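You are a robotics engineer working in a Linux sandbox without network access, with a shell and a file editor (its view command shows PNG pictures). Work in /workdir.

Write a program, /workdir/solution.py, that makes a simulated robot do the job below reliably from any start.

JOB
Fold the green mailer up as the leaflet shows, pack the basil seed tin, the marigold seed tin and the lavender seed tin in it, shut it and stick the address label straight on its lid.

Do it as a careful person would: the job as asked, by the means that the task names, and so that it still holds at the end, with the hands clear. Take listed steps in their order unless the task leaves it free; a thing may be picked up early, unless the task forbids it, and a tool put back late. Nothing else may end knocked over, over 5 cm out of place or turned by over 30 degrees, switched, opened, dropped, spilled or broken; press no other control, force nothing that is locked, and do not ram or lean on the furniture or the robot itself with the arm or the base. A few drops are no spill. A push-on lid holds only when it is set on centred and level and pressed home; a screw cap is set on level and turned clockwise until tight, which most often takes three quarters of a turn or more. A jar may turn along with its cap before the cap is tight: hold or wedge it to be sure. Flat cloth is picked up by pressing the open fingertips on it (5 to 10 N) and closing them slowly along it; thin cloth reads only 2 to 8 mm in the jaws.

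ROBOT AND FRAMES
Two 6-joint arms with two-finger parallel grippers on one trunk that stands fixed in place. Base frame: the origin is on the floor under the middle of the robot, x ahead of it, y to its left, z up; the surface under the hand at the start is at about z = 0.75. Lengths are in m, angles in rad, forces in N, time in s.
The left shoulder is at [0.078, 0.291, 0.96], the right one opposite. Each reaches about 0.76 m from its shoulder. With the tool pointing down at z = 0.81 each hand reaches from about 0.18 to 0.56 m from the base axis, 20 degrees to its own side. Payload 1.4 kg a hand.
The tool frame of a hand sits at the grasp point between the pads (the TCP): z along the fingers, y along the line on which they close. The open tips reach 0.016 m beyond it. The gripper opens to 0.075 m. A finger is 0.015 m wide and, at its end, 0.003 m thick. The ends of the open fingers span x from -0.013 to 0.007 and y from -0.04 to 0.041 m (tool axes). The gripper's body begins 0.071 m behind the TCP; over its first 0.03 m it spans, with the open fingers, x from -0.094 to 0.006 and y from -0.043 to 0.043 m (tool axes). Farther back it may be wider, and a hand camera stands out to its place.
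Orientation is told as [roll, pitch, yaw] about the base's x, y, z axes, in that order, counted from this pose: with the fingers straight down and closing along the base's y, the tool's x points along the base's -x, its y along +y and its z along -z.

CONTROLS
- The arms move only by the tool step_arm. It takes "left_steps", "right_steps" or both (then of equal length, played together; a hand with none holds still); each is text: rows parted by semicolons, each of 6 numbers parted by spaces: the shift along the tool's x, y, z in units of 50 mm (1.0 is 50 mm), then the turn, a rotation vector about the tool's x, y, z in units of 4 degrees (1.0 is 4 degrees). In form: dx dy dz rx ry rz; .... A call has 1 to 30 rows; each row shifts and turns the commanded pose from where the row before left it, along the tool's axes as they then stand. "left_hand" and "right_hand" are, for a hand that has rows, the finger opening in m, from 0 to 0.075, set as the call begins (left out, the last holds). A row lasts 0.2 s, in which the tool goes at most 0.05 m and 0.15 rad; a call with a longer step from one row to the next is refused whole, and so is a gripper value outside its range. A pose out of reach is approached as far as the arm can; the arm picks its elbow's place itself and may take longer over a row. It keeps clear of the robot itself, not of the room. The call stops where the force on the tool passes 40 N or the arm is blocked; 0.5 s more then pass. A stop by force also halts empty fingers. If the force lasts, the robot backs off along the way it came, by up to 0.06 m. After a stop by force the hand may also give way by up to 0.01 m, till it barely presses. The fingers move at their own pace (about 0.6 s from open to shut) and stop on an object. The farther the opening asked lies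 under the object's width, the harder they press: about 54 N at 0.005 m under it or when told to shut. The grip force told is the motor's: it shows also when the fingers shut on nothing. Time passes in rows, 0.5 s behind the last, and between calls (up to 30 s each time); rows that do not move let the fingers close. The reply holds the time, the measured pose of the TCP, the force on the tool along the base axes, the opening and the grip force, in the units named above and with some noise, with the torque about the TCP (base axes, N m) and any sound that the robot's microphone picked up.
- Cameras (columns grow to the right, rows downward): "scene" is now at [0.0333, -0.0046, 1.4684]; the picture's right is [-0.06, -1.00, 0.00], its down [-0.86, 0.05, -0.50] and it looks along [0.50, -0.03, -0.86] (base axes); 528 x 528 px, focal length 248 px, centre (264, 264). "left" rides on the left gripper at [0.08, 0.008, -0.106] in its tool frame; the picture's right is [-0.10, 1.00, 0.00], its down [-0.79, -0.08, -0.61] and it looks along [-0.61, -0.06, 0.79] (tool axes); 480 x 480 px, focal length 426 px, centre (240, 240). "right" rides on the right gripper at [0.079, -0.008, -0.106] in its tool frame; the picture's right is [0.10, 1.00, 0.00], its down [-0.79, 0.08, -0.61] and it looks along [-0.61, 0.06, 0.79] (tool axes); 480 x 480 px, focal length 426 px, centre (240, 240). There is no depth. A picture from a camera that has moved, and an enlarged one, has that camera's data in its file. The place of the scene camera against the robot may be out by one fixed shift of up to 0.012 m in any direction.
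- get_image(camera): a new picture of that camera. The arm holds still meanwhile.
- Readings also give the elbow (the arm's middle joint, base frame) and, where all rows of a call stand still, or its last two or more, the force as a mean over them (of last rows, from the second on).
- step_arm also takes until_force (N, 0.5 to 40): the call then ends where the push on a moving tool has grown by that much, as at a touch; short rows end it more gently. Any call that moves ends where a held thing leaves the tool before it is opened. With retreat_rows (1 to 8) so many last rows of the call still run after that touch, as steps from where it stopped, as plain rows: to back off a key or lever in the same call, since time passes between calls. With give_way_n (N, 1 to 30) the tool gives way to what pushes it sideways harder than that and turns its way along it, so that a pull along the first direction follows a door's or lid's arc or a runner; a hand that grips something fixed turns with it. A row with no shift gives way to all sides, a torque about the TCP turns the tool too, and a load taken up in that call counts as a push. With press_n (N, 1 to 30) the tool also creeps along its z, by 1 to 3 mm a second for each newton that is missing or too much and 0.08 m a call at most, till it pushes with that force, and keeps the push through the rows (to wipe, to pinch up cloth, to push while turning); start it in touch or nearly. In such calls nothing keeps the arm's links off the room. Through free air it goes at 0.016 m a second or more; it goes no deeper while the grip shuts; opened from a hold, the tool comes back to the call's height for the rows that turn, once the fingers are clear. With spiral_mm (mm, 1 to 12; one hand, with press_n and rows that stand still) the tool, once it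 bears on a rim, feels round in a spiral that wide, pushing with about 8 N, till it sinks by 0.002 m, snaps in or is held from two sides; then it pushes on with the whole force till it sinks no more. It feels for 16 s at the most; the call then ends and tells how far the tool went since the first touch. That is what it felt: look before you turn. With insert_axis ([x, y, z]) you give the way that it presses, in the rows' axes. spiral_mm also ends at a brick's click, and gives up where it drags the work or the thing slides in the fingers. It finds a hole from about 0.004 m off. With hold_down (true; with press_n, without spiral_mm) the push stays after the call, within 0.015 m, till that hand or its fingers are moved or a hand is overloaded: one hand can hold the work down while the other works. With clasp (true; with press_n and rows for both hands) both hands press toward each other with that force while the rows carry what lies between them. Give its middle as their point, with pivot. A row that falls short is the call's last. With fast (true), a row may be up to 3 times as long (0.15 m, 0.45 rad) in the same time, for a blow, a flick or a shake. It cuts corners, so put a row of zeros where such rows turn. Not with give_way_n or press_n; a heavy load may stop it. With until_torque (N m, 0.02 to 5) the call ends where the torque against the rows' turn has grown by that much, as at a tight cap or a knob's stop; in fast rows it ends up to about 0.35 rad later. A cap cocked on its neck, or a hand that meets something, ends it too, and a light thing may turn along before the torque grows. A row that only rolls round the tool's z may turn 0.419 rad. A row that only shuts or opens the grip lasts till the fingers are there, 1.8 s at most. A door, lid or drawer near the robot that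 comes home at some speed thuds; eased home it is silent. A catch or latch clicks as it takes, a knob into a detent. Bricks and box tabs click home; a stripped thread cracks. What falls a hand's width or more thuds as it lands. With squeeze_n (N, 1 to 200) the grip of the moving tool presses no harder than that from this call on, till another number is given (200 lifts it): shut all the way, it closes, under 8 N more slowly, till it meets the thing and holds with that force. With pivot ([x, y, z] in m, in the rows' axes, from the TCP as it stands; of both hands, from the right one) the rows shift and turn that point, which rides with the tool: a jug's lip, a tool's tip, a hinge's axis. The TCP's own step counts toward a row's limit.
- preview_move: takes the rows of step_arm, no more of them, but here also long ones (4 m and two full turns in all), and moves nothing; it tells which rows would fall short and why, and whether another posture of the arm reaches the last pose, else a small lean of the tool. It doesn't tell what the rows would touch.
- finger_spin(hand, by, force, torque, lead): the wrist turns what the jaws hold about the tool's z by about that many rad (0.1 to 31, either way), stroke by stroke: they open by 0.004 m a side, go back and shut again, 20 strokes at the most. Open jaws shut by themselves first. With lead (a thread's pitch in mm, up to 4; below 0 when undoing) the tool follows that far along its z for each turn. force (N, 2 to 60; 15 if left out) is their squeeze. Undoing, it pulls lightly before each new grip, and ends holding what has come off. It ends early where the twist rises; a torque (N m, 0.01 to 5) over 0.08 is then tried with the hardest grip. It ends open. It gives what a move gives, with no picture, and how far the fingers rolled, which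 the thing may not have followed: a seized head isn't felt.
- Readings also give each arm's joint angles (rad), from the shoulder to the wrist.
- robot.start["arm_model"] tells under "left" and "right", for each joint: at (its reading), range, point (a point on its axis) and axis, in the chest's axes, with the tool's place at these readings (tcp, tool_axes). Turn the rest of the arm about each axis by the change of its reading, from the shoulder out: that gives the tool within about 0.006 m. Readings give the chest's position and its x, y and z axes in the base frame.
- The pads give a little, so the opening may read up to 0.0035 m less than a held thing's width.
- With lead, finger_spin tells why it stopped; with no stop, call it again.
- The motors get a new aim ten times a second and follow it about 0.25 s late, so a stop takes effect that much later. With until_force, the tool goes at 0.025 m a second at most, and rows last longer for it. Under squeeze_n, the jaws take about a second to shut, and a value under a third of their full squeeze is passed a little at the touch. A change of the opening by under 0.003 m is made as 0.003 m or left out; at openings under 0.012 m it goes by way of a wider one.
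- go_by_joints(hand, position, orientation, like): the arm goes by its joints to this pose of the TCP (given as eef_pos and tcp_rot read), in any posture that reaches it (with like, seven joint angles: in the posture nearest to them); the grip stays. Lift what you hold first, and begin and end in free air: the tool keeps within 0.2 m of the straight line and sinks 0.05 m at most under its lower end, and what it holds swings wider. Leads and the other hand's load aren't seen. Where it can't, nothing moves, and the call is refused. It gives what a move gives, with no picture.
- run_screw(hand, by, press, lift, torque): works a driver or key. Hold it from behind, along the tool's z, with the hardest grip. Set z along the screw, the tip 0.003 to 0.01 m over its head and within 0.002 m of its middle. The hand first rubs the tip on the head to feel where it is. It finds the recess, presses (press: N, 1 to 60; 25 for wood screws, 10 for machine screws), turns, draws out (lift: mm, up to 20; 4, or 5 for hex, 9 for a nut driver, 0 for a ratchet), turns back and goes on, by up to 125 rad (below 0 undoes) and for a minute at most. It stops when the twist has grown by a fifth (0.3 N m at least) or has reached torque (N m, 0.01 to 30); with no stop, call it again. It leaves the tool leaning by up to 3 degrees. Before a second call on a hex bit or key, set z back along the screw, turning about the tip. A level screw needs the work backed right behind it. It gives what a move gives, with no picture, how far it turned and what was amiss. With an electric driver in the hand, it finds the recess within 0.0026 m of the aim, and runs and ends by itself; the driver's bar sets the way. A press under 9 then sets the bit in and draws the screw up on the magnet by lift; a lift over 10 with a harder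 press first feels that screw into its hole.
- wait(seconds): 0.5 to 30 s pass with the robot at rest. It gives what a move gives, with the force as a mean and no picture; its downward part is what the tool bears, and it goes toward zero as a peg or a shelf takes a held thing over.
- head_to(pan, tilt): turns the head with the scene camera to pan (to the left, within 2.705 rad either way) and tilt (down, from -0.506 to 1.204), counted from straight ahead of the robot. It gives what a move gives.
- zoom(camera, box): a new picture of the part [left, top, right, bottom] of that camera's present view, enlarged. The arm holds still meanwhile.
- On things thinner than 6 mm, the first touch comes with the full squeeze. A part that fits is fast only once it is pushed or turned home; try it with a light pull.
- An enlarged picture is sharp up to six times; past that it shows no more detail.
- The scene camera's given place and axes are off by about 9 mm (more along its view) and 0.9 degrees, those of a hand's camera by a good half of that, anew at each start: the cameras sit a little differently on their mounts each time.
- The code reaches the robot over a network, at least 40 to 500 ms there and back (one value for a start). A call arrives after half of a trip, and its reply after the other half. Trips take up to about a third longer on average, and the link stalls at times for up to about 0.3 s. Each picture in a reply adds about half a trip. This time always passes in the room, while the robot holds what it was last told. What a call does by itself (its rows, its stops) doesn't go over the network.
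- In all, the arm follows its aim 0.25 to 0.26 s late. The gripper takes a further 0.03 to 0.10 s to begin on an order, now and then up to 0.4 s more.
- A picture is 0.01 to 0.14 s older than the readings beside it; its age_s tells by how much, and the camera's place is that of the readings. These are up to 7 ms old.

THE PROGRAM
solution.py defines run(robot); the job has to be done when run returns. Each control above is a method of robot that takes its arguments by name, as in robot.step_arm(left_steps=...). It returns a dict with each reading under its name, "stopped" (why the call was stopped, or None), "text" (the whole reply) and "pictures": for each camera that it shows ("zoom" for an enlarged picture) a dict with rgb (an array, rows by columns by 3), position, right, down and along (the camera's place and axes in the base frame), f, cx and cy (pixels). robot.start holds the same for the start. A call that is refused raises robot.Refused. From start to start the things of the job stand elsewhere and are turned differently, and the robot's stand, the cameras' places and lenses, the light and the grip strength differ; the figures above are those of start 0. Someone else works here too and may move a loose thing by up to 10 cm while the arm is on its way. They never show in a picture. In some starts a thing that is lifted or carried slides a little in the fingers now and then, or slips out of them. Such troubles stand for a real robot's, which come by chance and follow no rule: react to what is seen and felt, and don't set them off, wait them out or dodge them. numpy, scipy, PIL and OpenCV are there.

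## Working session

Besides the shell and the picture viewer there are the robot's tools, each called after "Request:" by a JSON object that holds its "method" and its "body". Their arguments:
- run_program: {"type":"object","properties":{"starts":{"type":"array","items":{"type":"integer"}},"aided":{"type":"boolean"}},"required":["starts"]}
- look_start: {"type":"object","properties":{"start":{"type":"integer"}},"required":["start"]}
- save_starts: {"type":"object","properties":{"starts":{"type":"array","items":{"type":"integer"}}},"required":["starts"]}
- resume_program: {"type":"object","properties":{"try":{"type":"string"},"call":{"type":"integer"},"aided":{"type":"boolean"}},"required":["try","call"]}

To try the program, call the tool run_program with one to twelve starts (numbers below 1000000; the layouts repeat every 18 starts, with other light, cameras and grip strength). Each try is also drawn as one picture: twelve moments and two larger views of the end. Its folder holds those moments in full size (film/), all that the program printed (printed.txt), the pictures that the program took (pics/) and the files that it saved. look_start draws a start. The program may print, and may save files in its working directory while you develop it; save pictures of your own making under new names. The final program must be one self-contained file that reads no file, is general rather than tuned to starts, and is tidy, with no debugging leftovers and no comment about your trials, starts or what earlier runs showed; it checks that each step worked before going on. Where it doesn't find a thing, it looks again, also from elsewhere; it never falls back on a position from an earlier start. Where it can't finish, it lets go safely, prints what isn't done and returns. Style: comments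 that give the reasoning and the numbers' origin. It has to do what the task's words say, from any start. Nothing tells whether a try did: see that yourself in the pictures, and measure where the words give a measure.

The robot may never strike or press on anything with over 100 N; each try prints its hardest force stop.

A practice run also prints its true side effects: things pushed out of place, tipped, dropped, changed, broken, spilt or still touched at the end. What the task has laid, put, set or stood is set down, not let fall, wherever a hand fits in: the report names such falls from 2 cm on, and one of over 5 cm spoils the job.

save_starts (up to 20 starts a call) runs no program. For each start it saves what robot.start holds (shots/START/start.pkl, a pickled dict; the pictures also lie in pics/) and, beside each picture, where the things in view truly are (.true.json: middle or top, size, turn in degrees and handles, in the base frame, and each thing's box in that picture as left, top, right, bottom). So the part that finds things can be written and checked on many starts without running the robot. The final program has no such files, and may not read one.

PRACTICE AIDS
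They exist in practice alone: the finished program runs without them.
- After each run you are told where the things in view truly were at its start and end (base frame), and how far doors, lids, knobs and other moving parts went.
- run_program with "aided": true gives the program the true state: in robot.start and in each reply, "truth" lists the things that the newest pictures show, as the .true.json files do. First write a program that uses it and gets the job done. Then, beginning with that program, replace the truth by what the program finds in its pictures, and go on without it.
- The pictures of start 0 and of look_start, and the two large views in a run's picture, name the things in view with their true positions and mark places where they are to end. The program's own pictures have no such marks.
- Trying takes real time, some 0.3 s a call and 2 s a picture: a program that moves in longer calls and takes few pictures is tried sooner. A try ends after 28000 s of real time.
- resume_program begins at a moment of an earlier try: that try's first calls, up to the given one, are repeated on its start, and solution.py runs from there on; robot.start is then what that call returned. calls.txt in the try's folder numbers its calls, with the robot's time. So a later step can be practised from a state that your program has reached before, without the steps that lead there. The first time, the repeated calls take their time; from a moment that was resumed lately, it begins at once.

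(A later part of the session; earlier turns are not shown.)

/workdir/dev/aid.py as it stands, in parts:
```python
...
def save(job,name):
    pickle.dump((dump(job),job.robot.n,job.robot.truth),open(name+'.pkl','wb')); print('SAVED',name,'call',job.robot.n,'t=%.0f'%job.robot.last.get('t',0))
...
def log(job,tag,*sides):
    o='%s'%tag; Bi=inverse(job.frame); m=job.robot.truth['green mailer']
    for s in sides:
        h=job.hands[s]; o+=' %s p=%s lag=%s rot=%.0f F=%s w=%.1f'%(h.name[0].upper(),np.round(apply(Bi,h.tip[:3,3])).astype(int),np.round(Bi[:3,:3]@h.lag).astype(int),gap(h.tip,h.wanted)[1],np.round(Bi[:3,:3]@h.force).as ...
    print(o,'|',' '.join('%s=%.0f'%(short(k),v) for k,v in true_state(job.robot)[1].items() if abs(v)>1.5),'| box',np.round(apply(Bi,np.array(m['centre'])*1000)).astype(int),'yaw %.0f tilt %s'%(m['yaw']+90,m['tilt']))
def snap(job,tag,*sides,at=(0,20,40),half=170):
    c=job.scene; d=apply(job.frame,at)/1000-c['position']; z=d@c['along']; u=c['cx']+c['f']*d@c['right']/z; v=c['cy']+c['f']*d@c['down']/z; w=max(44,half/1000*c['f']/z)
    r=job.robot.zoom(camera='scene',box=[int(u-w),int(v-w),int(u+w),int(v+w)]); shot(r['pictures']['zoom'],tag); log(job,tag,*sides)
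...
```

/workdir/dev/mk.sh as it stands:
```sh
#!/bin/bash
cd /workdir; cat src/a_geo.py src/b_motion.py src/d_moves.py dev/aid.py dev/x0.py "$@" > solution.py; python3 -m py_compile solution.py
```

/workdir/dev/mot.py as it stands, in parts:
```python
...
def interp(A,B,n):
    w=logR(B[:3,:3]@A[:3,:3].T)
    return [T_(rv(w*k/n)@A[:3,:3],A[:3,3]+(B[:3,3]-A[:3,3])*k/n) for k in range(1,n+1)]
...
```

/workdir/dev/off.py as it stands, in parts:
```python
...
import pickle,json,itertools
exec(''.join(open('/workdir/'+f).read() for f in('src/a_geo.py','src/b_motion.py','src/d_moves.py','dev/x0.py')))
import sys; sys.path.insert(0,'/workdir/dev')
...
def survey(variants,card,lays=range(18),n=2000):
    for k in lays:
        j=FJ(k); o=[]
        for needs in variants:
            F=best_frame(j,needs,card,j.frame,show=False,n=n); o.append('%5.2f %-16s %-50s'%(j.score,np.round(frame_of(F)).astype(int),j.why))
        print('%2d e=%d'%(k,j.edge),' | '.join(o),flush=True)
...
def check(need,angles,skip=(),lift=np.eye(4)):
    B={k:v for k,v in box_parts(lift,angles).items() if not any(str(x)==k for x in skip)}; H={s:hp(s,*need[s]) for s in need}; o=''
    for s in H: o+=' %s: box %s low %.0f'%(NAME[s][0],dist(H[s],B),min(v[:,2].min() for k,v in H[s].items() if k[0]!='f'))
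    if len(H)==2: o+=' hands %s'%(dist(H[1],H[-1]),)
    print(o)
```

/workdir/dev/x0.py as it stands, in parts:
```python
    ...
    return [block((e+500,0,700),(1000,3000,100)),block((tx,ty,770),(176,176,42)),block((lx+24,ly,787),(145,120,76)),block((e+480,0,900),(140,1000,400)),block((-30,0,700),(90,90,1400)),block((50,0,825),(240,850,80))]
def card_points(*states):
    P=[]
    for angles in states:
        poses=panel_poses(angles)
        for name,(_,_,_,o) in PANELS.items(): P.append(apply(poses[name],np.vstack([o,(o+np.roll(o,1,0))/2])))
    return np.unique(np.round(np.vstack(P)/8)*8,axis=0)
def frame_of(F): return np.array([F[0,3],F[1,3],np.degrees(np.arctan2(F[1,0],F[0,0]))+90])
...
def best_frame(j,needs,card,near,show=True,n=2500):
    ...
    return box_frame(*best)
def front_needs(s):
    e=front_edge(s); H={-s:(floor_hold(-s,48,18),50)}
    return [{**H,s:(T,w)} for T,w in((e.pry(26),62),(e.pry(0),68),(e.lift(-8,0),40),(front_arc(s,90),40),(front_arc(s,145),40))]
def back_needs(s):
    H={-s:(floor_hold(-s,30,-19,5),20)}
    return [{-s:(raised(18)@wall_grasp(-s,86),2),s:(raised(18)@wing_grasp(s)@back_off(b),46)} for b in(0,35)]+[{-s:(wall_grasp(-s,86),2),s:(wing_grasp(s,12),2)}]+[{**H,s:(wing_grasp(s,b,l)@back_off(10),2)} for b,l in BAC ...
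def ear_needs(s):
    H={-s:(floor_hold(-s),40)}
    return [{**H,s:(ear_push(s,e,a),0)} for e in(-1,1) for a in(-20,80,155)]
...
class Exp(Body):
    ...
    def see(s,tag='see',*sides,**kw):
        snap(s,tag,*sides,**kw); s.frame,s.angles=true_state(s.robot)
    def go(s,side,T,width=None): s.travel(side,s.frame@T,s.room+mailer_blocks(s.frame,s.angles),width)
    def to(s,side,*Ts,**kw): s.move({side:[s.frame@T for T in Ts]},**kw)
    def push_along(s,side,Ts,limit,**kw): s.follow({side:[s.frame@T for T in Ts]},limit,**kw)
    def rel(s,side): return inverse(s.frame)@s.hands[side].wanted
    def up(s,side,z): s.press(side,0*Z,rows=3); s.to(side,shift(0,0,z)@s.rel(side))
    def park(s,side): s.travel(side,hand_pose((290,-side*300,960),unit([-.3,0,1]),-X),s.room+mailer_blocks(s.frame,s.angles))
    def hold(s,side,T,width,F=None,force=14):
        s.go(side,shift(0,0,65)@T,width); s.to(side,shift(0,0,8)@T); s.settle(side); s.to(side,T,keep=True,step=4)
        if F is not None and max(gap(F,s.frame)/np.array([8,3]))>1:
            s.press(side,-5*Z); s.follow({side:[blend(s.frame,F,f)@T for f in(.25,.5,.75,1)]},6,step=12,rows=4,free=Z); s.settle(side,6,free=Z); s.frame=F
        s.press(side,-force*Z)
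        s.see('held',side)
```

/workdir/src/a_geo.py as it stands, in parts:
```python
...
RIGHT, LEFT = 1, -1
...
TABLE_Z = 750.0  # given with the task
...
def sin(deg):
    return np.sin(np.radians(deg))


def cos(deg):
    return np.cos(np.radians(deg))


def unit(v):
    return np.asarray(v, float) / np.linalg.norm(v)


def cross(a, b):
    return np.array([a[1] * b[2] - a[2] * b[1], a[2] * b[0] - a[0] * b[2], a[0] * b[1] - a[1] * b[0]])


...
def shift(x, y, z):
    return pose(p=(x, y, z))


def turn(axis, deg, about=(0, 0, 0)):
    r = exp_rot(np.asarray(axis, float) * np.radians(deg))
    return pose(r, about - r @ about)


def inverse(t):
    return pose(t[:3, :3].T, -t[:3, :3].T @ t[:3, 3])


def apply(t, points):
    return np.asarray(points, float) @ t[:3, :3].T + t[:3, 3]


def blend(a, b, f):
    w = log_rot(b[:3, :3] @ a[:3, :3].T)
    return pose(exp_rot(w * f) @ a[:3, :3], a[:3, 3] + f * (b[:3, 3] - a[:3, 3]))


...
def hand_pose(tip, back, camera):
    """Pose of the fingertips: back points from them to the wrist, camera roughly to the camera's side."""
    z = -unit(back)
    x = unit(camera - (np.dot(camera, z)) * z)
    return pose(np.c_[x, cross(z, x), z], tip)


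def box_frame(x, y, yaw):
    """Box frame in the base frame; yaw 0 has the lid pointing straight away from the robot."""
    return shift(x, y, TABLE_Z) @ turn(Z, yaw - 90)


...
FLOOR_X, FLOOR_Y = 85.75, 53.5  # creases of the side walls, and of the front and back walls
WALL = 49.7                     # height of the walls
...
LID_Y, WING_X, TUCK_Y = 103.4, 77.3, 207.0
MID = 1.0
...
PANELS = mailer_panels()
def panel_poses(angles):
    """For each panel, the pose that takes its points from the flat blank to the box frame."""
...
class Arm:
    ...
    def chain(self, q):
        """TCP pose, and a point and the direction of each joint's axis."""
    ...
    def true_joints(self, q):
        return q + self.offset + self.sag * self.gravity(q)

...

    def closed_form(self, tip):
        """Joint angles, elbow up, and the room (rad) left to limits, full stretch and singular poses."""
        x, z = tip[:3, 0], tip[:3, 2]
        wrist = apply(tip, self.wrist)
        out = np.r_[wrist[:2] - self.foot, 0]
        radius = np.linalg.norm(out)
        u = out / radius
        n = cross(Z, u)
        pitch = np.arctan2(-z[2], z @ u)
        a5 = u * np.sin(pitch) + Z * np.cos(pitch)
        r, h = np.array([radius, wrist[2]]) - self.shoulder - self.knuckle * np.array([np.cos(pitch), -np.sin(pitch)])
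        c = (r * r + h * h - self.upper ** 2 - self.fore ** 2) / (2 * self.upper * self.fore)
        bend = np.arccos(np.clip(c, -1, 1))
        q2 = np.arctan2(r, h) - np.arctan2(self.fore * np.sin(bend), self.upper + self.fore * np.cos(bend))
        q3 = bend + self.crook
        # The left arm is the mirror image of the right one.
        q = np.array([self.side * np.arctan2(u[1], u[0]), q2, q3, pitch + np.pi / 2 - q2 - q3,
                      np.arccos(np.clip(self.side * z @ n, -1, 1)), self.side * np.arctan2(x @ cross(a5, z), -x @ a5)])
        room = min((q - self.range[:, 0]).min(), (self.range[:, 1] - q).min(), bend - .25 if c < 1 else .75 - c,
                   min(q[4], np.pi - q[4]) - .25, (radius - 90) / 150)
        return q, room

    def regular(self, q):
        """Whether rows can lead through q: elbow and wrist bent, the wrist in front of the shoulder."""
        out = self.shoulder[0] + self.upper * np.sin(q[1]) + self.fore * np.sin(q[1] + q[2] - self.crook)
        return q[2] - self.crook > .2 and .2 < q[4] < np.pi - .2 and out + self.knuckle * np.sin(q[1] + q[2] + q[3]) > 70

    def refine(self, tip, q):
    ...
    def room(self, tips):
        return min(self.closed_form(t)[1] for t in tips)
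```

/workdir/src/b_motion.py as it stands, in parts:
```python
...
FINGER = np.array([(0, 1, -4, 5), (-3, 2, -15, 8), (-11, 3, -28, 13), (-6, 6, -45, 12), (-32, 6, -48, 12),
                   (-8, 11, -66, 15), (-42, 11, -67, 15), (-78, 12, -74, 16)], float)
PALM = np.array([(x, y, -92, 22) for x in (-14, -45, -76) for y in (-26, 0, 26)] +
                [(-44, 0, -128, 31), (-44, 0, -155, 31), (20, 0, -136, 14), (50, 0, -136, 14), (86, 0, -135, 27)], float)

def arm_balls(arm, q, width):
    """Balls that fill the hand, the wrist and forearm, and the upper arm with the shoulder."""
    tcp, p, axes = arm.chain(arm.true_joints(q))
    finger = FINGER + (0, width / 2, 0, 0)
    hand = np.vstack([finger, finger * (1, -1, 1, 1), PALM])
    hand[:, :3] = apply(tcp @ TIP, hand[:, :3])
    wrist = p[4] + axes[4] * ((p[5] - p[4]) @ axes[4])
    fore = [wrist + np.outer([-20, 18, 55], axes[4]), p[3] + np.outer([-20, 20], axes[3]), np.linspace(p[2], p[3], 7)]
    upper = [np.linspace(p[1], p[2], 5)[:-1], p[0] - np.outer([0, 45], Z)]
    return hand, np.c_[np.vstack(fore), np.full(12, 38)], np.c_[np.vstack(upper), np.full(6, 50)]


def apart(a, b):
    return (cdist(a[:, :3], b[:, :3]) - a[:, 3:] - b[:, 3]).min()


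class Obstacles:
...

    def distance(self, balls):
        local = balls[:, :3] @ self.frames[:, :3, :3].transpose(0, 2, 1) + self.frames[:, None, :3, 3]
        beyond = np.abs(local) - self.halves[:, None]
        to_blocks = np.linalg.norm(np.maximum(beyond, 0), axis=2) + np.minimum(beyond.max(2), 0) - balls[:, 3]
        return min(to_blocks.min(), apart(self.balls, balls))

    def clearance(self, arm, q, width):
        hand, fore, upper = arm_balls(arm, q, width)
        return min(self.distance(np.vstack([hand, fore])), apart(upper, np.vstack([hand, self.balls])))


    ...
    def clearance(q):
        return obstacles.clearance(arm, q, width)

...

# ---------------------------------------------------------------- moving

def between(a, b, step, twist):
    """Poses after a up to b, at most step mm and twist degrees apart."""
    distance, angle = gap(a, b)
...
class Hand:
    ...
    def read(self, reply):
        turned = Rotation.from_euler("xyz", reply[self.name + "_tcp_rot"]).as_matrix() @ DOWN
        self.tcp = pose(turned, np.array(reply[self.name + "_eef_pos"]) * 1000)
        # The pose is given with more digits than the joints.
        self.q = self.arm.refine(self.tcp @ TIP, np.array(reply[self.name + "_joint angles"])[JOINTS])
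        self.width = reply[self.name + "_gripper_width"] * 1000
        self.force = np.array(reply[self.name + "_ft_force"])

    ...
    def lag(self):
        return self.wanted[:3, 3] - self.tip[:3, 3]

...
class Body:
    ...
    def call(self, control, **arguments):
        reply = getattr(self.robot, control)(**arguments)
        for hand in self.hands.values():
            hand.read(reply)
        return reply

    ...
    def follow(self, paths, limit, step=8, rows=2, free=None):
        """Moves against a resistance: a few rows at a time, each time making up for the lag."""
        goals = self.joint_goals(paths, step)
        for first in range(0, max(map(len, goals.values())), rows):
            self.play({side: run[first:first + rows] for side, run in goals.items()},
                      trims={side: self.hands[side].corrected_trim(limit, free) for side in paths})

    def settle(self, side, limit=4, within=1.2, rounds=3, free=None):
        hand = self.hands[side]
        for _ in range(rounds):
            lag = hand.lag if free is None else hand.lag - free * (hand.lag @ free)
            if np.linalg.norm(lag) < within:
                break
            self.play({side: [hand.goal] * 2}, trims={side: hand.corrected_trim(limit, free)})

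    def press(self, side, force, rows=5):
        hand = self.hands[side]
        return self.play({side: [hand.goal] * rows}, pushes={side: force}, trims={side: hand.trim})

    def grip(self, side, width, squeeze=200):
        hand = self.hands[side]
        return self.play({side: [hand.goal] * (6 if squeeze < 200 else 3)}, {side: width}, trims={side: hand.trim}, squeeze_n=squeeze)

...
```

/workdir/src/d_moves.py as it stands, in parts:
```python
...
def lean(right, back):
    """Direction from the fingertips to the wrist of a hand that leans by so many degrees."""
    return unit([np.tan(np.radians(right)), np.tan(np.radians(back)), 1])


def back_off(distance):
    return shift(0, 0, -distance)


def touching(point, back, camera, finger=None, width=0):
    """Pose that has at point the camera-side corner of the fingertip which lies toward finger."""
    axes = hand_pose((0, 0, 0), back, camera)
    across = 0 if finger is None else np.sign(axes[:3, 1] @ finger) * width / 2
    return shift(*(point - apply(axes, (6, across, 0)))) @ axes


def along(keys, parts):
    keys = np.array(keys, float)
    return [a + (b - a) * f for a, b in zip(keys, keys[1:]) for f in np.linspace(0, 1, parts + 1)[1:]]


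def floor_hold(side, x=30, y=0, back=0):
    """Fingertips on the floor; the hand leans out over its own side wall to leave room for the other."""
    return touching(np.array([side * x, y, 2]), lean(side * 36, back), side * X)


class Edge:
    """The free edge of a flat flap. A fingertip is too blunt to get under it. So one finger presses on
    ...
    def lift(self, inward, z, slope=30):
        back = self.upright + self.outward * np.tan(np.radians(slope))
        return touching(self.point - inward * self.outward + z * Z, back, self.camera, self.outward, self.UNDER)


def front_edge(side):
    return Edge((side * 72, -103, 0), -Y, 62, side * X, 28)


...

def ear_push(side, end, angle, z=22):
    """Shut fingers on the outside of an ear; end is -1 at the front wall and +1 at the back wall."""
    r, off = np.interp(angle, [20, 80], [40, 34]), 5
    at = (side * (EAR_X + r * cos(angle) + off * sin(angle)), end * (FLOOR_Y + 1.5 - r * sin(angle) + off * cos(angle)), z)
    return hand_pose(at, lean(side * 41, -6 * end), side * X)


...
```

```bash
cd /workdir && python3 - <<'EOF'
s=open('src/d_moves.py').read()
a=s.index('def front_edge(side):'); b=s.index('def ear_push')
s=s[:a]+'''# The long walls are folded with the lid pointing to the right, so that the robot is toward +x and
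# each hand leans toward its own shoulder.
FRONT_EDGE = Edge((30, -103, 0), -Y, 62, X, 12)
TUCK_EDGE = Edge((0, 253.3, 0), Y, 62, X, 10)
HOLD_FOR_FRONT = touching(np.array([30, 38, 2]), lean(12, 26), X)
HOLD_FOR_BACK = touching(np.array([0, -15, 2]), lean(12, -13), X)


def side_edge(side):
    return Edge((side * 188.5, -22, 0), side * X, 57, -Y, 18)


def front_arc(angle):
    radius = np.interp(angle, [10, 60], [45, 38])
    return FRONT_EDGE.lift(WALL - radius * cos(angle), 1 + radius * sin(angle))


def lid_grasp(back, lid, x=0, slant=10):
    """The jaws reach over the tuck onto the lid and hold both as one flat piece."""
    on_lid = hand_pose((x, TUCK_Y - 12, MID), (sin(slant), cos(slant), 0), X if slant > 0 else -X)
    return panel_poses({"back": back, "lid": lid})["lid"] @ on_lid


'''+s[b:]
s=s[:s.index('BACK_KEYS')].rstrip()+'\n'
open('src/d_moves.py','w').write(s)
s=open('dev/x0.py').read()
a=s.index('def front_needs'); b=s.index('def ear_needs')
s=s[:a]+'''def front_needs():
    e=FRONT_EDGE; H={RIGHT:(HOLD_FOR_FRONT,0)}
    return [{**H,LEFT:(T,w)} for T,w in((e.pry(28),62),(e.pry(0),68),(e.lift(-8,0),40),(front_arc(90),40),(front_arc(145),40))]
def back_needs():
    e=TUCK_EDGE; H={LEFT:(HOLD_FOR_BACK,0)}
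    return [{**H,RIGHT:(T,w)} for T,w in((e.pry(28),62),(e.pry(0),68),(e.lift(-8,0,35),40),(lid_grasp(30,22),40),(lid_grasp(150,-82),2))]
'''+s[b:]
s+='''    def drag(s,F,force=5,spot=(0,0),width=70):
        mid=blend(s.frame,F,.5); cam=-mid[0,:3]; T=touching(np.array([*spot,2]),unit(Z+.2*cam),cam); fs=[blend(s.frame,F,f) for f in np.linspace(0,1,7)]
        side=max((1,-1),key=lambda sd:s.hands[sd].arm.room([f@T for f in fs]))
        s.go(side,shift(0,0,60)@T,width); s.to(side,shift(0,0,8)@T); s.settle(side); s.to(side,T,keep=True,step=4); s.press(side,-force*Z); log(s,'drag start',side)
        s.follow({side:[f@T for f in fs[1:]]},6,step=12,rows=5,free=Z); s.settle(side,6,free=Z); s.frame=F; log(s,'drag end',side); s.up(side,60); s.see('dragged'); return side
    def pry(s,side,e,tilt=28,squeeze=12,down=22):
        s.go(side,shift(0,0,30)@e.pry(0),e.span+6); s.to(side,shift(0,0,6)@e.pry(0)); s.settle(side); s.to(side,e.pry(0),keep=True,step=4); s.press(side,-down*Z)
        s.grip(side,0,squeeze); log(s,'squeezed',side)
        s.to(side,*[e.pry(t) for t in np.arange(4,tilt+1,4)],keep=True,step=4); log(s,'pried',side)
        s.grip(side,74); s.press(side,0*Z,rows=3); s.to(side,shift(0,0,25)@s.rel(side)); log(s,'pry rest',side)
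    def under(s,side,e,slope=30,deep=5):
        s.to(side,e.lift(-9,25,slope),widths={side:e.UNDER}); s.to(side,e.lift(-9,6,slope)); s.settle(side); s.to(side,e.lift(-9,-1.5,slope),keep=True,step=4)
        z0=float(np.clip(-1.5-s.hands[side].lag[2],-2,3)); log(s,'touch z0=%.1f'%z0,side)
        s.push_along(side,[e.lift(deep,z0,slope)],4,step=4,free=Z); s.settle(side,4,free=Z); log(s,'under',side)
'''
open('dev/x0.py','w').write(s)
EOF
cat > /tmp/t.py <<'EOF'
exec(open('/workdir/dev/off.py').read())
for n in front_needs(): check(n,{},['floor','front'])
for n,A in zip(back_needs(),[{},{},{},{'back':30,'lid':22},{'back':150,'lid':-82}]): check(n,{'front':86,**A},['floor','tuck'])
survey([front_needs()+back_needs()],card_points({}),n=2000)
EOF
python3 /tmp/t.py
cat > dev/y1.py <<'EOF'
def run(robot):
    j=Exp(robot); j.park(LEFT); j.park(RIGHT)
    F=best_frame(j,front_needs()+back_needs(),card_points({}),j.frame)
    s=j.drag(F); print(frame_of(F).round(),frame_of(j.frame).round())
    if s==LEFT: j.park(LEFT)
    save(j,'s0')
    j.hold(RIGHT,HOLD_FOR_FRONT,0)
    j.pry(LEFT,FRONT_EDGE); j.see('pried'); j.under(LEFT,FRONT_EDGE); snap(j,'under',at=(30,-100,0),half=80)
    for a0,a1 in((10,45),(50,90),(95,125),(130,142)):
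        j.push_along(LEFT,[front_arc(a) for a in np.linspace(a0,a1,int((a1-a0)/5)+1)],12); log(j,'arc%d'%a1,LEFT,RIGHT)
    j.settle(LEFT,limit=12); snap(j,'set',LEFT,RIGHT); j.call('wait',seconds=10)
    j.to(LEFT,*[front_arc(a) for a in range(130,69,-10)]); j.to(LEFT,shift(0,-10,50)@j.rel(LEFT)); j.up(RIGHT,70); j.see('front done'); save(j,'s1')
EOF
dev/mk.sh dev/y1.py
```

```text
 r: box (9.6, 'f-0', 'back') low 51 l: box (50, None, None) low 57 hands (14.4, 'rail', 'body')
 r: box (9.6, 'f-0', 'back') low 51 l: box (47.6, 'f+0', "('front ear', 1)") low 75 hands (41.6, 'rail', 'rail')
 r: box (9.6, 'f-0', 'back') low 51 l: box (50, None, None) low 50 hands (50, None, None)
 r: box (9.6, 'f-0', 'back') low 51 l: box (50, None, None) low 89 hands (50, None, None)
 r: box (9.6, 'f-0', 'back') low 51 l: box (50, None, None) low 73 hands (30.0, 'rail', 'f-1')
 l: box (7.8, 'f+2', 'front') low 66 r: box (0.0, 'f+0', 'lid') low 58 hands (50, None, None)
 l: box (7.8, 'f+2', 'front') low 66 r: box (0.0, 'f+0', 'lid') low 76 hands (50, None, None)
 l: box (7.8, 'f+2', 'front') low 66 r: box (28.6, 'f+0', 'lid') low 45 hands (50, None, None)
 l: box (7.8, 'f+2', 'front') low 66 r: box (18.6, 'f+0', 'lid') low 126 hands (50, None, None)
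 l: box (7.8, 'f+2', 'front') low 66 r: box (0.0, 'f-0', 'lid') low 164 hands (34.4, 'f+0', 'body')
 0 e=260  1.00 [448 -17 245]                                                      
 1 e=259  1.00 [446 -10 246]                                                      
 2 e=259  1.00 [441   5 246]                                                      
 3 e=309  1.00 [455 -55 243]                                                      
 4 e=209 -0.12 [ 405 -115  248] clear 2 -1:-0.12 hands 0:-0.06 reach 0 -1:-0.05   
 5 e=259  0.14 [ 418 -106  246] clear 7 1:0.14 clear 2 -1:0.14 reach 0 -1:0.20    
 6 e=309  1.00 [453 -14 246]                                                      
 7 e=309  1.00 [463 -45 244]                                                      
 8 e=359  1.00 [473  -2 249]                                                      
 9 e=158 -0.25 [375 -18 253]    clear 7 1:-0.25 card:-0.25 hands 0:-0.21          
10 e=259  1.00 [426  63 250]                                                      
11 e=209  0.61 [400 108 254]    clear 7 1:0.61 clear 2 -1:0.61                    
12 e=309  0.76 [446 -77 243]    reach 0 -1:0.76 hands 0:0.77 reach 5 -1:0.78      
13 e=209  0.20 [ 419 -103  247] hands 0:0.20 card:0.21 reach 0 -1:0.22            
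14 e=209  0.23 [419 -70 247]    card:0.23 clear 7 1:0.25 clear 2 -1:0.27          
15 e=209  0.23 [419 -70 247]    card:0.23 clear 7 1:0.25 clear 2 -1:0.27          
16 e=298  0.87 [450 -65 243]    hands 0:0.87 clear 7 1:0.89 clear 2 -1:0.90       
17 e=359  0.22 [396   2 252]    clear 2 -1:0.22 hands 0:0.24 clear 7 1:0.24       
```

Request:
{"method": "run_program", "body": {"starts": [3], "aided": true}}

```text
start 3: the program crashed; ended at 17 s after 8 calls; force stops 0; side effects: sp mailer is still touched; picture: runs/039_start3/film.png
truly, at the start (base frame, m): green mailer middle [0.461, -0.066, 0.751], turned -93.0 degrees; basil seed tin middle [0.474, 0.274, 0.782], turned -87.0 degrees; green mailer inside top [0.465, -0.066, 0.752], turned -93.0 degrees; marigold seed tin middle [0.478, 0.198, 0.782], turned -87.0 degrees; lavender seed tin middle [0.55, 0.278, 0.782], turned -87.0 degrees; address label middle [0.524, -0.42, 0.825], turned -90.0 degrees; label feeder middle [0.56, -0.42, 0.787], turned -90.0 degrees; green mailer right inner wall middle [0.453, -0.231, 0.751], turned to 0.0 degrees (shut 90.0, open 0.0); green mailer right front ear middle [0.379, -0.168, 0.751], turned to -0.0 degrees (shut 90.0, open 0.0); green mailer right wall top middle [0.454, -0.204, 0.751], turned to 0.0 degrees (shut 90.0, open 0.0); seed tin tray middle [0.514, 0.238, 0.765], turned -87.0 degrees; green mailer right outer wall middle [0.455, -0.177, 0.751], turned to -0.0 degrees (shut 90.0, open 0.0); tomato seed tin middle [0.554, 0.202, 0.782], turned -87.0 degrees; green mailer right back ear middle [0.532, -0.176, 0.751], turned to 0.0 degrees (shut 90.0, open 0.0)
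truly, at the end (base frame, m): green mailer middle [0.461, -0.066, 0.751], turned -93.0 degrees; basil seed tin middle [0.474, 0.274, 0.782], turned -87.0 degrees; green mailer inside top [0.465, -0.066, 0.752], turned -93.0 degrees; marigold seed tin middle [0.478, 0.198, 0.782], turned -87.0 degrees; lavender seed tin middle [0.55, 0.278, 0.782], turned -87.0 degrees; address label middle [0.524, -0.42, 0.825], turned -90.0 degrees; green mailer back wall middle [0.539, -0.07, 0.751], turned to 0.0 degrees (shut 90.0, open 0.0); green mailer front wall middle [0.383, -0.062, 0.751], turned to 0.0 degrees (shut 90.0, open 0.0); green mailer left outer wall middle [0.467, 0.045, 0.751], turned to 0.0 degrees (shut 90.0, open 0.0); green mailer right outer wall middle [0.455, -0.177, 0.751], turned to 0.0 degrees (shut 90.0, open 0.0); green mailer left back ear middle [0.543, 0.037, 0.751], turned to 0.0 degrees (shut 90.0, open 0.0); green mailer right back ear middle [0.532, -0.176, 0.751], turned to 0.0 degrees (shut 90.0, open 0.0); green mailer left front ear middle [0.39, 0.044, 0.751], turned to -0.0 degrees (shut 90.0, open 0.0); green mailer left wall top middle [0.468, 0.072, 0.751], turned to 0.0 degrees (shut 90.0, open 0.0); green mailer right front ear middle [0.379, -0.168, 0.751], turned to -0.0 degrees (shut 90.0, open 0.0); green mailer lid middle [0.617, -0.074, 0.751], turned to 0.0 degrees (shut 90.0, open 0.0)
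truly, parts that move: green mailer right inner wall turns from 90 (shut) to 0 (open) degrees: 0 at the start, 0 to 0 on the way, 0 at the end; green mailer right front ear turns from 90 (shut) to 0 (open) degrees: -0 at the start, -0 to -0 on the way, -0 at the end; green mailer right wall top turns from 90 (shut) to 0 (open) degrees: 0 at the start, 0 to 0 on the way, 0 at the end; green mailer right outer wall turns from 90 (shut) to 0 (open) degrees: -0 at the start, -0 to -0 on the way, 0 at the end; green mailer right back ear turns from 90 (shut) to 0 (open) degrees: 0 at the start, 0 to 0 on the way, 0 at the end; green mailer left inner wall turns from 90 (shut) to 0 (open) degrees: 0 at the start, 0 to 0 on the way, 0 at the end; green mailer left front ear turns from 90 (shut) to 0 (open) degrees: -0 at the start, -0 to -0 on the way, -0 at the end; green mailer left wall top turns from 90 (shut) to 0 (open) degrees: 0 at the start, 0 to 0 on the way, 0 at the end
   frame [402. 113. -97.] score -0.05 card:-0.05 clear 2 -1:-0.05 hands 0:-0.04
drag start R p=[-6  4  3] lag=[ 2 -1  0] rot=0 F=[-2  0  8] w=69.8 |  | box [0 0 1] yaw -3 tilt 0
Traceback (most recent call last):
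  File "solution.py", line 765, in run
    s=j.drag(F); print(frame_of(F).round(),frame_of(j.frame).round())
  File "solution.py", line 752, in drag
    s.follow({side:[f@T for f in fs[1:]]},6,step=12,rows=5,free=Z); s.settle(side,6,free=Z); s.frame=F; log(s,'drag end',side); s.up(side,60); s.see('dragged'); return side
    ~~~~~~~~^^^^^^^^^^^^^^^^^^^^^^^^^^^^^^^^^^^^^^^^^^^^^^^^^^^^^^
  File "solution.py", line 483, in follow
    goals = self.joint_goals(paths, step)
  File "solution.py", line 473, in joint_goals
    goals[side] += [self.hands[side].arm.solve(blend(*leg, (i + 1) / n)) for i in range(n)]
                    ~~~~~~~~~~~~~~~~~~~~~~~~~~^^^^^^^^^^^^^^^^^^^^^^^^^^
  File "solution.py", line 260, in solve
    raise Trouble(f"the {self.name} hand can't reach {np.round(tip[:3, 3])}")
<run_path>.Trouble: the right hand can't reach [409. 101. 753.]
```

```bash
cd /workdir && python3 - <<'EOF'
s=open('src/a_geo.py').read()
a=s.index('    def closed_form(self, tip):'); b=s.index('    def regular(self, q):')
s=s[:a]+'''    def closed_form(self, tip):
        """Joint angles, elbow up, and the room (rad) left to limits, full stretch and singular poses.
        Takes one pose or a stack of them."""
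        def dot(a, b):
            return (a * b).sum(-1)

        x, z = tip[..., :3, 0], tip[..., :3, 2]
        wrist = tip[..., :3, :3] @ self.wrist + tip[..., :3, 3]
        out = (wrist - [*self.foot, 0]) * [1, 1, 0]
        radius = np.sqrt(dot(out, out))
        u = out / radius[..., None]
        n = u[..., [1, 0, 2]] * [-1, 1, 0]
        pitch = np.arctan2(-z[..., 2], dot(z, u))
        a5 = u * np.sin(pitch)[..., None] + Z * np.cos(pitch)[..., None]
        r = radius - self.shoulder[0] - self.knuckle * np.cos(pitch)
        h = wrist[..., 2] - self.shoulder[1] + self.knuckle * np.sin(pitch)
        c = (r * r + h * h - self.upper ** 2 - self.fore ** 2) / (2 * self.upper * self.fore)
        bend = np.arccos(np.clip(c, -1, 1))
        q2 = np.arctan2(r, h) - np.arctan2(self.fore * np.sin(bend), self.upper + self.fore * np.cos(bend))
        q3, q5 = bend + self.crook, np.arccos(np.clip(self.side * dot(z, n), -1, 1))
        # The left arm is the mirror image of the right one.
        q = np.stack([self.side * np.arctan2(u[..., 1], u[..., 0]), q2, q3, pitch + np.pi / 2 - q2 - q3, q5,
                      self.side * np.arctan2(dot(x, np.cross(a5, z)), -dot(x, a5))], -1)
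        return q, np.min([(q - self.range[:, 0]).min(-1), (self.range[:, 1] - q).min(-1), np.where(c < 1, bend - .25, .75 - c),
                          np.minimum(q5, np.pi - q5) - .25, (radius - 90) / 150], 0)

'''+s[b:]
s=s.replace("return min(self.closed_form(t)[1] for t in tips)","return self.closed_form(np.array(tips))[1].min()")
s=s.replace('''    return shift(x, y, TABLE_Z) @ turn(Z, yaw - 90)
''','''    x, y, yaw = np.broadcast_arrays(x, y, yaw)
    o = 0.0 * x
    rows = [[sin(yaw), cos(yaw), o, x], [-cos(yaw), sin(yaw), o, y], [o, o, o + 1, o + TABLE_Z], [o, o, o, o + 1]]
    return np.moveaxis(np.array(rows), (0, 1), (-2, -1))


def place_of(frame):
    return np.array([frame[0, 3], frame[1, 3], np.degrees(np.arctan2(frame[1, 1], frame[0, 1]))])
''')
s=s.replace('''    return np.asarray(points, float) @ t[:3, :3].T + t[:3, 3]
''','''    """Moves points by a pose, or by each of a stack of poses."""
    return np.asarray(points, float) @ np.swapaxes(t[..., :3, :3], -1, -2) + (t[:3, 3] if t.ndim == 2 else t[:, None, :3, 3])
''')
open('src/a_geo.py','w').write(s)

s=open('src/b_motion.py').read()
s=s.replace('''def arm_balls(arm, q, width):
    """Balls that fill the hand, the wrist and forearm, and the upper arm with the shoulder."""
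    tcp, p, axes = arm.chain(arm.true_joints(q))
    finger = FINGER + (0, width / 2, 0, 0)
    hand = np.vstack([finger, finger * (1, -1, 1, 1), PALM])
''','''def hand_balls(width):
    finger = FINGER + (0, width / 2, 0, 0)
    return np.vstack([finger, finger * (1, -1, 1, 1), PALM])


def arm_balls(arm, q, width):
    """Balls that fill the hand, the wrist and forearm, and the upper arm with the shoulder."""
    tcp, p, axes = arm.chain(arm.true_joints(q))
    hand = hand_balls(width)
''')
a=s.index('    def distance(self, balls):'); b=s.index('    def clearance(self, arm, q, width):')
s=s[:a]+'''    def distance(self, centres, radii=0):
        """From the blocks to a set of balls, or to each of a stack of sets."""
        least = np.inf
        for frame, half in zip(self.frames, self.halves):
            beyond = np.abs(apply(frame, centres)) - half
            outside = np.sqrt((np.maximum(beyond, 0) ** 2).sum(-1))
            least = np.minimum(least, (outside + np.minimum(beyond.max(-1), 0) - radii).min(-1))
        return least

'''+s[b:]
s=s.replace('''        return min(self.distance(np.vstack([hand, fore])), apart(upper, np.vstack([hand, self.balls])))
''','''        moving = np.vstack([hand, fore])
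        return min(self.distance(moving[:, :3], moving[:, 3]), apart(self.balls, moving), apart(upper, np.vstack([hand, self.balls])))
''')
s=s.replace('''

# ---------------------------------------------------------------- moving
''','''

# ---------------------------------------------------------------- choosing a place on the table

def card_points(angles):
    poses = panel_poses(angles)
    points = np.vstack([apply(poses[name], np.vstack([p, (p + np.roll(p, 1, 0)) / 2])) for name, (_, _, _, p) in PANELS.items()])
    return points[np.unique(np.round(points / 25), axis=0, return_index=True)[1]]


class Placer:
    """Rates places (x, y, yaw) of the mailer for a step. The step lists its needs: for each telling
    moment {side: (pose in the box frame, opening)}. A rating of 1 is ample room, 0 is none."""

    def __init__(self, arms, things, edge):
        self.arms, self.things, self.edge = arms, Obstacles(things), edge

    def on_table(self, frames, card):
        supported = apply(frames, [(x, y, 0) for x in (-35, 35) for y in (-20, 50)])[..., 0].min(-1) - self.edge
        return np.minimum(1 + supported / 15, self.things.distance(apply(frames, card)) / 20)

    def bounds(self, places, needs, card):
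        """Ratings without the forearms; quick, for many places at once."""
        frames, rating = box_frame(*places.T), np.ones(len(places))
        poses = [(side, *need[side]) for need in needs for side in need]
        for side, tip, _ in poses:
            left = rating > -.3
            rating[left] = np.minimum(rating[left], self.arms[side].closed_form(frames[left] @ tip)[1] / .3)
        left = rating > -.3
        rating[left] = np.minimum(rating[left], self.on_table(frames[left], card))
        for side, tip, width in poses:
            left, balls = rating > -.3, hand_balls(width)
            rating[left] = np.minimum(rating[left], self.things.distance(apply(frames[left] @ tip, balls[:, :3]), balls[:, 3]) / 25)
        return rating

    def forearms(self, place, needs):
        rating = 1
        for need in needs:
            arms = []
            for side, (tip, width) in need.items():
                arm = self.arms[side]
                hand, fore, upper = arm_balls(arm, arm.closed_form(box_frame(*place) @ tip)[0] - arm.offset, width)
                room = min(self.things.distance(fore[:, :3], fore[:, 3]), apart(upper, hand), (fore[:, 2] - fore[:, 3]).min() - TABLE_Z)
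                rating = min(rating, room / 25)
                arms.append((hand, fore))
            if len(arms) == 2:
                rating = min(rating, apart(arms[0][1], np.vstack(arms[1])) / 20, apart(arms[0][0], arms[1][1]) / 20)
        return rating

    def rate(self, place, needs, card):
        return min(self.bounds(np.array([place]), needs, card)[0], self.forearms(place, needs))

    def best(self, near, needs, card):
        """The best place and its rating; of equally good ones, the nearest."""
        def grid(*axes):
            return np.stack(np.meshgrid(*axes), -1).reshape(-1, 3)

        best, top, rated = near, -np.inf, -1
        coarse = grid(np.arange(self.edge + 20, 520, 14), np.arange(-300, 170, 16), np.arange(-96, 61, 6))
        for fine in (False, True):
            places = best + grid(*np.outer([4, 5, 2], np.arange(-3, 4))) if fine else coarse
            cost = np.hypot(*(places - near)[:, :2].T) / 1500 + np.abs(places - near)[:, 2] / 400
            bounds = self.bounds(places, needs, card)
            for k in np.argsort(cost - bounds)[:150]:
                if bounds[k] - cost[k] <= top:
                    break
                rating = min(bounds[k], self.forearms(places[k], needs))
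                if rating - cost[k] > top:
                    best, top, rated = places[k], rating - cost[k], rating
        return best, rated


# ---------------------------------------------------------------- moving
''')
open('src/b_motion.py','w').write(s)

s=open('src/d_moves.py').read()
a=s.index('# The long walls are folded'); b=s.index('def side_edge')
s=s[:a]+'''FRONT_EDGE = Edge((-72, -103, 0), -Y, 62, -X, 28)
HOLD_FOR_FRONT = floor_hold(RIGHT, 48, 18)
# The back wall is folded with the lid pointing to the right: the robot is then toward +x.
TUCK_EDGE = Edge((0, 253.3, 0), Y, 62, X, 10)
HOLD_FOR_BACK = touching(np.array([0, -13, 2]), lean(12, -13), X)


'''+s[b:]
open('src/d_moves.py','w').write(s)

s=open('dev/x0.py').read()
a=s.index('def card_points'); b=s.index('def front_needs')
s=s[:a]+'''frame_of=place_of
def best_frame(j,needs,card,near,show=True):
    P=Placer({s:j.hands[s].arm for s in(1,-1)},j.room[1:],j.edge); p,j.score=P.best(place_of(near),needs,card)
    if show: print('   frame',np.round(p),'score %.2f'%j.score)
    return box_frame(*p)
'''+s[b:]
s=s.replace("H={RIGHT:(HOLD_FOR_FRONT,0)}","H={RIGHT:(HOLD_FOR_FRONT,50)}").replace("e.pry(28),62),(e.pry(0),68),(e.lift(-8,0),40),(front","e.pry(26),62),(e.pry(0),68),(e.lift(-8,0),40),(front")
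open('dev/x0.py','w').write(s)
s=open('dev/off.py').read()
s=s.replace("F=best_frame(j,needs,card,j.frame,show=False,n=n); o.append('%5.2f %-16s %-50s'%(j.score,np.round(frame_of(F)).astype(int),j.why))","F=best_frame(j,needs,card,j.frame,show=False); o.append('%5.2f %-18s'%(j.score,np.round(frame_of(F)).astype(int)))")
open('dev/off.py','w').write(s)
EOF
cat > /tmp/t.py <<'EOF'
exec(open('/workdir/dev/off.py').read())
print(box_frame(300,20,10).round(2),place_of(box_frame(300,20,10)),(shift(300,20,750)@turn(Z,-80)).round(2))
survey([front_needs(),back_needs()],card_points({}))
EOF
time python3 /tmp/t.py
```

```text
[[  0.17   0.98   0.   300.  ]
 [ -0.98   0.17   0.    20.  ]
 [  0.     0.     1.   750.  ]
 [  0.     0.     0.     1.  ]] [300.  20.  10.] [[  0.17   0.98   0.   300.  ]
 [ -0.98   0.17   0.    20.  ]
 [  0.     0.     1.   750.  ]
 [  0.     0.     0.     1.  ]]
 0 e=260  1.00 [392 -70 -18]      |  1.00 [396  47 -76]     
 1 e=259  1.00 [387 -44 -14]      |  1.00 [395  47 -76]     
 2 e=259  1.00 [375 -50 -22]      |  1.00 [413  52 -74]     
 3 e=309  1.00 [437 -82  -2]      |  1.00 [463  -1 -78]     
 4 e=209  0.55 [ 351 -162  -24]   |  1.00 [355 -82 -92]     
 5 e=259  0.94 [ 387 -183  -10]   |  1.00 [409 -86 -88]     
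 6 e=309  1.00 [437 -22  10]      |  1.00 [393 -28 -96]     
 7 e=309  1.00 [433 -71 -10]      |  1.00 [393 -81 -96]     
 8 e=359  1.00 [469  -1  18]      |  1.00 [443  -1 -96]     
 9 e=158  0.53 [320 -60 -40]      |  1.00 [332   4 -88]     
10 e=259  1.00 [371   3 -24]      |  1.00 [381  90 -72]     
11 e=209  0.89 [347  26 -32]      |  1.00 [373 117 -68]     
12 e=309  1.00 [ 423 -140   -8]   |  1.00 [ 393 -145  -96]  
13 e=209  0.58 [ 351 -141  -26]   |  1.00 [383 -86 -90]     
14 e=209  0.62 [ 353 -123  -26]   |  1.00 [355 -38 -88]     
15 e=209  0.62 [ 349 -123  -26]   |  1.00 [353 -38 -88]     
16 e=298  1.00 [ 430 -103    4]   |  1.00 [452 -49 -82]     
17 e=359  1.00 [ 419 -124  -10]   |  1.00 [ 431 -123  -94]  
real	0m18.531s
user	0m17.921s
sys	0m0.444s
```

```bash
cd /workdir && cat >> dev/x0.py <<'EOF'
def lid_hold(tip):
    n=tip[1:3,1]; d=unit([n[1],-n[0]]); d=d*np.sign(d@-tip[1:3,2]); p=tip[1:3,3]-(FLOOR_Y,MID); L=LID_Y-FLOOR_Y
    t=p@d-np.sqrt(max(0,L*L-p@p+(p@d)**2)); c=p-t*d; b=np.degrees(np.arctan2(c[1],c[0])); l=np.degrees(np.arctan2(d[1],d[0]))-b
    return b,l,inverse(panel_poses({'back':b,'lid':l})['lid'])@tip
def do_front(j):
    F=best_frame(j,front_needs(),card_points({}),j.frame)
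    j.hold(RIGHT,HOLD_FOR_FRONT,50,F)
    j.pry(LEFT,FRONT_EDGE,26); j.see('pried'); j.under(LEFT,FRONT_EDGE); snap(j,'under',at=(-70,-100,0),half=80)
    for a0,a1 in((10,45),(50,90),(95,125),(130,142)):
        j.push_along(LEFT,[front_arc(a) for a in np.linspace(a0,a1,int((a1-a0)/5)+1)],12); log(j,'arc%d'%a1,LEFT,RIGHT)
    j.settle(LEFT,limit=12); snap(j,'set',LEFT,RIGHT); j.call('wait',seconds=10)
    j.to(LEFT,*[front_arc(a) for a in range(130,69,-10)]); j.to(LEFT,shift(0,-10,50)@j.rel(LEFT)); j.up(RIGHT,70); j.see('front done')
def do_back(j):
    e=TUCK_EDGE; j.hold(LEFT,HOLD_FOR_BACK,0,force=16)
    j.pry(RIGHT,e); j.see('pried'); j.under(RIGHT,e,35)
    def lifted(b,deep=0,w=40):
        E=apply(panel_poses({'back':b,'lid':.72*b,'tuck':9})['tuck'],(0,253.3,0)); T=e.lift(253.3-E[1],E[2],35)
        return T@shift(0,np.sign(T[1,1])*(40-w)/2,deep)
    j.push_along(RIGHT,[lifted(b,8) for b in(3,8,14,20,26)],4,step=12,rows=3); snap(j,'lifted',RIGHT,LEFT,at=(0,120,60))
    j.to(RIGHT,lifted(26,58),step=8); j.settle(RIGHT); snap(j,'deep',RIGHT,at=(0,120,60))
    j.to(RIGHT,lifted(26,58,10),widths={RIGHT:12},step=6); j.grip(RIGHT,0); j.see('pinched',RIGHT,at=(0,120,60))
    b,l,G=lid_hold(inverse(j.frame)@j.hands[RIGHT].tip); print('felt',b,l,G[:3,3].round(),(inverse(j.frame@panel_poses(j.angles)['lid'])@j.hands[RIGHT].tip).round(2))
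    P=lambda b,l: panel_poses({'back':b,'lid':l})['lid']@G
    keys=[(b,l),(55,0),(90,-30),(120,-57),(148,-80)]
    for k in range(4): j.push_along(RIGHT,[P(*v) for v in along(keys[k:k+2],4)],12,step=10); snap(j,'b%d'%keys[k+1][0],RIGHT,LEFT)
    j.settle(RIGHT,12); log(j,'set',RIGHT,LEFT); j.call('wait',seconds=10)
    j.to(RIGHT,*[P(*v) for v in along([keys[-1],(86,-38)],4)]); log(j,'back',RIGHT)
    j.grip(RIGHT,40); j.to(RIGHT,j.rel(RIGHT)@back_off(75)); j.up(LEFT,70); j.see('back done')
EOF
cat > dev/y1.py <<'EOF'
def run(robot):
    j=Exp(robot); j.park(LEFT)
    do_front(j); j.park(LEFT); save(j,'s1')
    F=best_frame(j,back_needs(),card_points(j.angles),j.frame)
    s=j.drag(F,spot=(0,10)); print(frame_of(F).round(),frame_of(j.frame).round())
    if s==RIGHT: j.park(RIGHT)
    save(j,'s2')
    do_back(j); save(j,'s3')
EOF
dev/mk.sh dev/y1.py
```

```text
(no output)
```

Request:
{"method": "run_program", "body": {"starts": [3], "aided": true}}

```text
start 3: the program crashed; ended at 143 s after 88 calls; force stops 0; side effects: sp mailer is still touched; picture: runs/040_start3/film.png
truly, at the start (base frame, m): green mailer middle [0.461, -0.066, 0.751], turned -93.0 degrees; basil seed tin middle [0.474, 0.274, 0.782], turned -87.0 degrees; green mailer inside top [0.465, -0.066, 0.752], turned -93.0 degrees; marigold seed tin middle [0.478, 0.198, 0.782], turned -87.0 degrees; lavender seed tin middle [0.55, 0.278, 0.782], turned -87.0 degrees; address label middle [0.524, -0.42, 0.825], turned -90.0 degrees; label feeder middle [0.56, -0.42, 0.787], turned -90.0 degrees; green mailer right inner wall middle [0.453, -0.231, 0.751], turned to 0.0 degrees (shut 90.0, open 0.0); green mailer right front ear middle [0.379, -0.168, 0.751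], turned to -0.0 degrees (shut 90.0, open 0.0); green mailer right wall top middle [0.454, -0.204, 0.751], turned to 0.0 degrees (shut 90.0, open 0.0); seed tin tray middle [0.514, 0.238, 0.765], turned -87.0 degrees; green mailer right outer wall middle [0.455, -0.177, 0.751], turned to -0.0 degrees (shut 90.0, open 0.0); tomato seed tin middle [0.554, 0.202, 0.782], turned -87.0 degrees; green mailer right back ear middle [0.532, -0.176, 0.751], turned to 0.0 degrees (shut 90.0, open 0.0)
truly, at the end (base frame, m): green mailer middle [0.47, -0.026, 0.751], turned -108.0 degrees; marigold seed tin middle [0.478, 0.203, 0.782], turned -88.0 degrees; address label middle [0.524, -0.42, 0.825], turned -90.0 degrees; green mailer front wall middle [0.413, -0.009, 0.775], turned to 76.6 degrees (shut 90.0, open 0.0); green mailer back wall middle [0.545, -0.05, 0.751], turned to -0.0 degrees (shut 90.0, open 0.0); green mailer left outer wall middle [0.503, 0.079, 0.751], turned to -0.0 degrees (shut 90.0, open 0.0); green mailer left front ear middle [0.446, 0.093, 0.774], turned to 0.0 degrees (shut 90.0, open 0.0); green mailer right outer wall middle [0.436, -0.132, 0.751], turned to 0.0 degrees (shut 90.0, open 0.0); green mailer right front ear middle [0.381, -0.11, 0.774], turned to 0.0 degrees (shut 90.0, open 0.0); green mailer left wall top middle [0.511, 0.105, 0.751], turned to 0.1 degrees (shut 90.0, open 0.0); green mailer right back ear middle [0.511, -0.151, 0.751], turned to 0.0 degrees (shut 90.0, open 0.0); green mailer right wall top middle [0.428, -0.158, 0.751], turned to -0.0 degrees (shut 90.0, open 0.0); green mailer left inner wall middle [0.519, 0.131, 0.751], turned to 0.1 degrees (shut 90.0, open 0.0); green mailer lid middle [0.618, -0.073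, 0.751], turned to 0.0 degrees (shut 90.0, open 0.0); green mailer right inner wall middle [0.42, -0.184, 0.751], turned to -0.0 degrees (shut 90.0, open 0.0); green mailer left lid wing middle [0.649, 0.017, 0.751], turned to 0.0 degrees (shut 90.0, open 0.0)
truly, parts that move: green mailer right inner wall turns from 90 (shut) to 0 (open) degrees: 0 at the start, 0 to 0 on the way, -0 at the end; green mailer right front ear turns from 90 (shut) to 0 (open) degrees: -0 at the start, -0 to -0 on the way, 0 at the end; green mailer right wall top turns from 90 (shut) to 0 (open) degrees: 0 at the start, 0 to 0 on the way, -0 at the end; green mailer right outer wall turns from 90 (shut) to 0 (open) degrees: -0 at the start, -0 to -0 on the way, 0 at the end; green mailer right back ear turns from 90 (shut) to 0 (open) degrees: 0 at the start, 0 to 0 on the way, 0 at the end; green mailer left inner wall turns from 90 (shut) to 0 (open) degrees: 0 at the start, 0 to 0.1 on the way, 0.1 at the end; green mailer left front ear turns from 90 (shut) to 0 (open) degrees: -0 at the start, -0 to -0 on the way, 0 at the end; green mailer left wall top turns from 90 (shut) to 0 (open) degrees: 0 at the start, 0 to 0.1 on the way, 0.1 at the end
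w=50.0 | front=36 | box [0 1 1] yaw -3 tilt 0
arc90 L p=[-68 -37  51] lag=[1 0 0] rot=0 F=[-2 -5 -1] w=40.0 R p=[51 10  1] lag=[-4  5  4] rot=1 F=[ 0  0 17] w=50.0 | front=92 | box [0 1 1] yaw -3 tilt 0
arc125 L p=[-60 -16  50] lag=[-7  0 -6] rot=1 F=[-2 -7  4] w=40.0 R p=[51 11  1] lag=[-4  4  4] rot=1 F=[ 0  1 16] w=49.7 | front=123 | box [0 2 1] yaw -4 tilt 0
arc142 L p=[-57  -8  47] lag=[-10   1 -11] rot=2 F=[-2 -9  9] w=40.0 R p=[52 13  1] lag=[-5  2  4] rot=2 F=[ 0  2 15] w=49.0 | front=127 | box [0 5 1] yaw -6 tilt 0
set L p=[-57  -6  44] lag=[-10  -1  -8] rot=2 F=[ 0 -8 13] w=40.0 R p=[52 13  1] lag=[-6  2  5] rot=2 F=[-1  2 17] w=49.0 | front=130 | box [1 6 1] yaw -7 tilt 0
front done | front=77 | box [1 6 1] yaw -7 tilt 0
SAVED s1 call 64 t=104
   frame [463  -1 -78] score 1.00
drag start R p=[-2 14  3] lag=[-2  1  0] rot=1 F=[-1  0  7] w=69.8 | front=77 | box [0 0 1] yaw -7 tilt 0
drag end R p=[-7 12  5] lag=[ 3  3 -2] rot=1 F=[-3  3  7] w=70.2 | front=77 | box [-2 28  1] yaw -17 tilt 0
dragged | front=77 | box [-2 26  1] yaw -18 tilt 0
[463.  -1. -78.] [470. -26. -18.]
SAVED s2 call 80 t=130
held L p=[ -6 -19  -1] lag=[0 6 4] rot=1 F=[ 1  2 21] w=0.0 | front=77 | box [0 0 1] yaw -18 tilt 0
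Traceback (most recent call last):
  File "solution.py", line 848, in run
    do_back(j); save(j,'s3')
    ~~~~~~~^^^
  File "solution.py", line 827, in do_back
    j.pry(RIGHT,e); j.see('pried'); j.under(RIGHT,e,35)
    ~~~~~^^^^^^^^^
  File "solution.py", line 805, in pry
    s.go(side,shift(0,0,30)@e.pry(0),e.span+6); s.to(side,shift(0,0,6)@e.pry(0)); s.settle(side); s.to(side,e.pry(0),keep=True,step=4); s.press(side,-down*Z)
    ~~~~^^^^^^^^^^^^^^^^^^^^^^^^^^^^^^^^^^^^^^
  File "solution.py", line 787, in go
    def go(s,side,T,width=None): s.travel(side,s.frame@T,s.room+mailer_blocks(s.frame,s.angles),width)
                                 ~~~~~~~~^^^^^^^^^^^^^^^^^^^^^^^^^^^^^^^^^^^^^^^^^^^^^^^^^^^^^^^^^^^^^
  File "solution.py", line 601, in travel
    goal = hand.arm.solve(goal) if np.ndim(goal) == 2 else np.array(goal, float)
           ~~~~~~~~~~~~~~^^^^^^
  File "solution.py", line 272, in solve
    raise Trouble(f"the {self.name} hand can't reach {np.round(tip[:3, 3])}")
<run_path>.Trouble: the right hand can't reach [686. -92. 782.]
```

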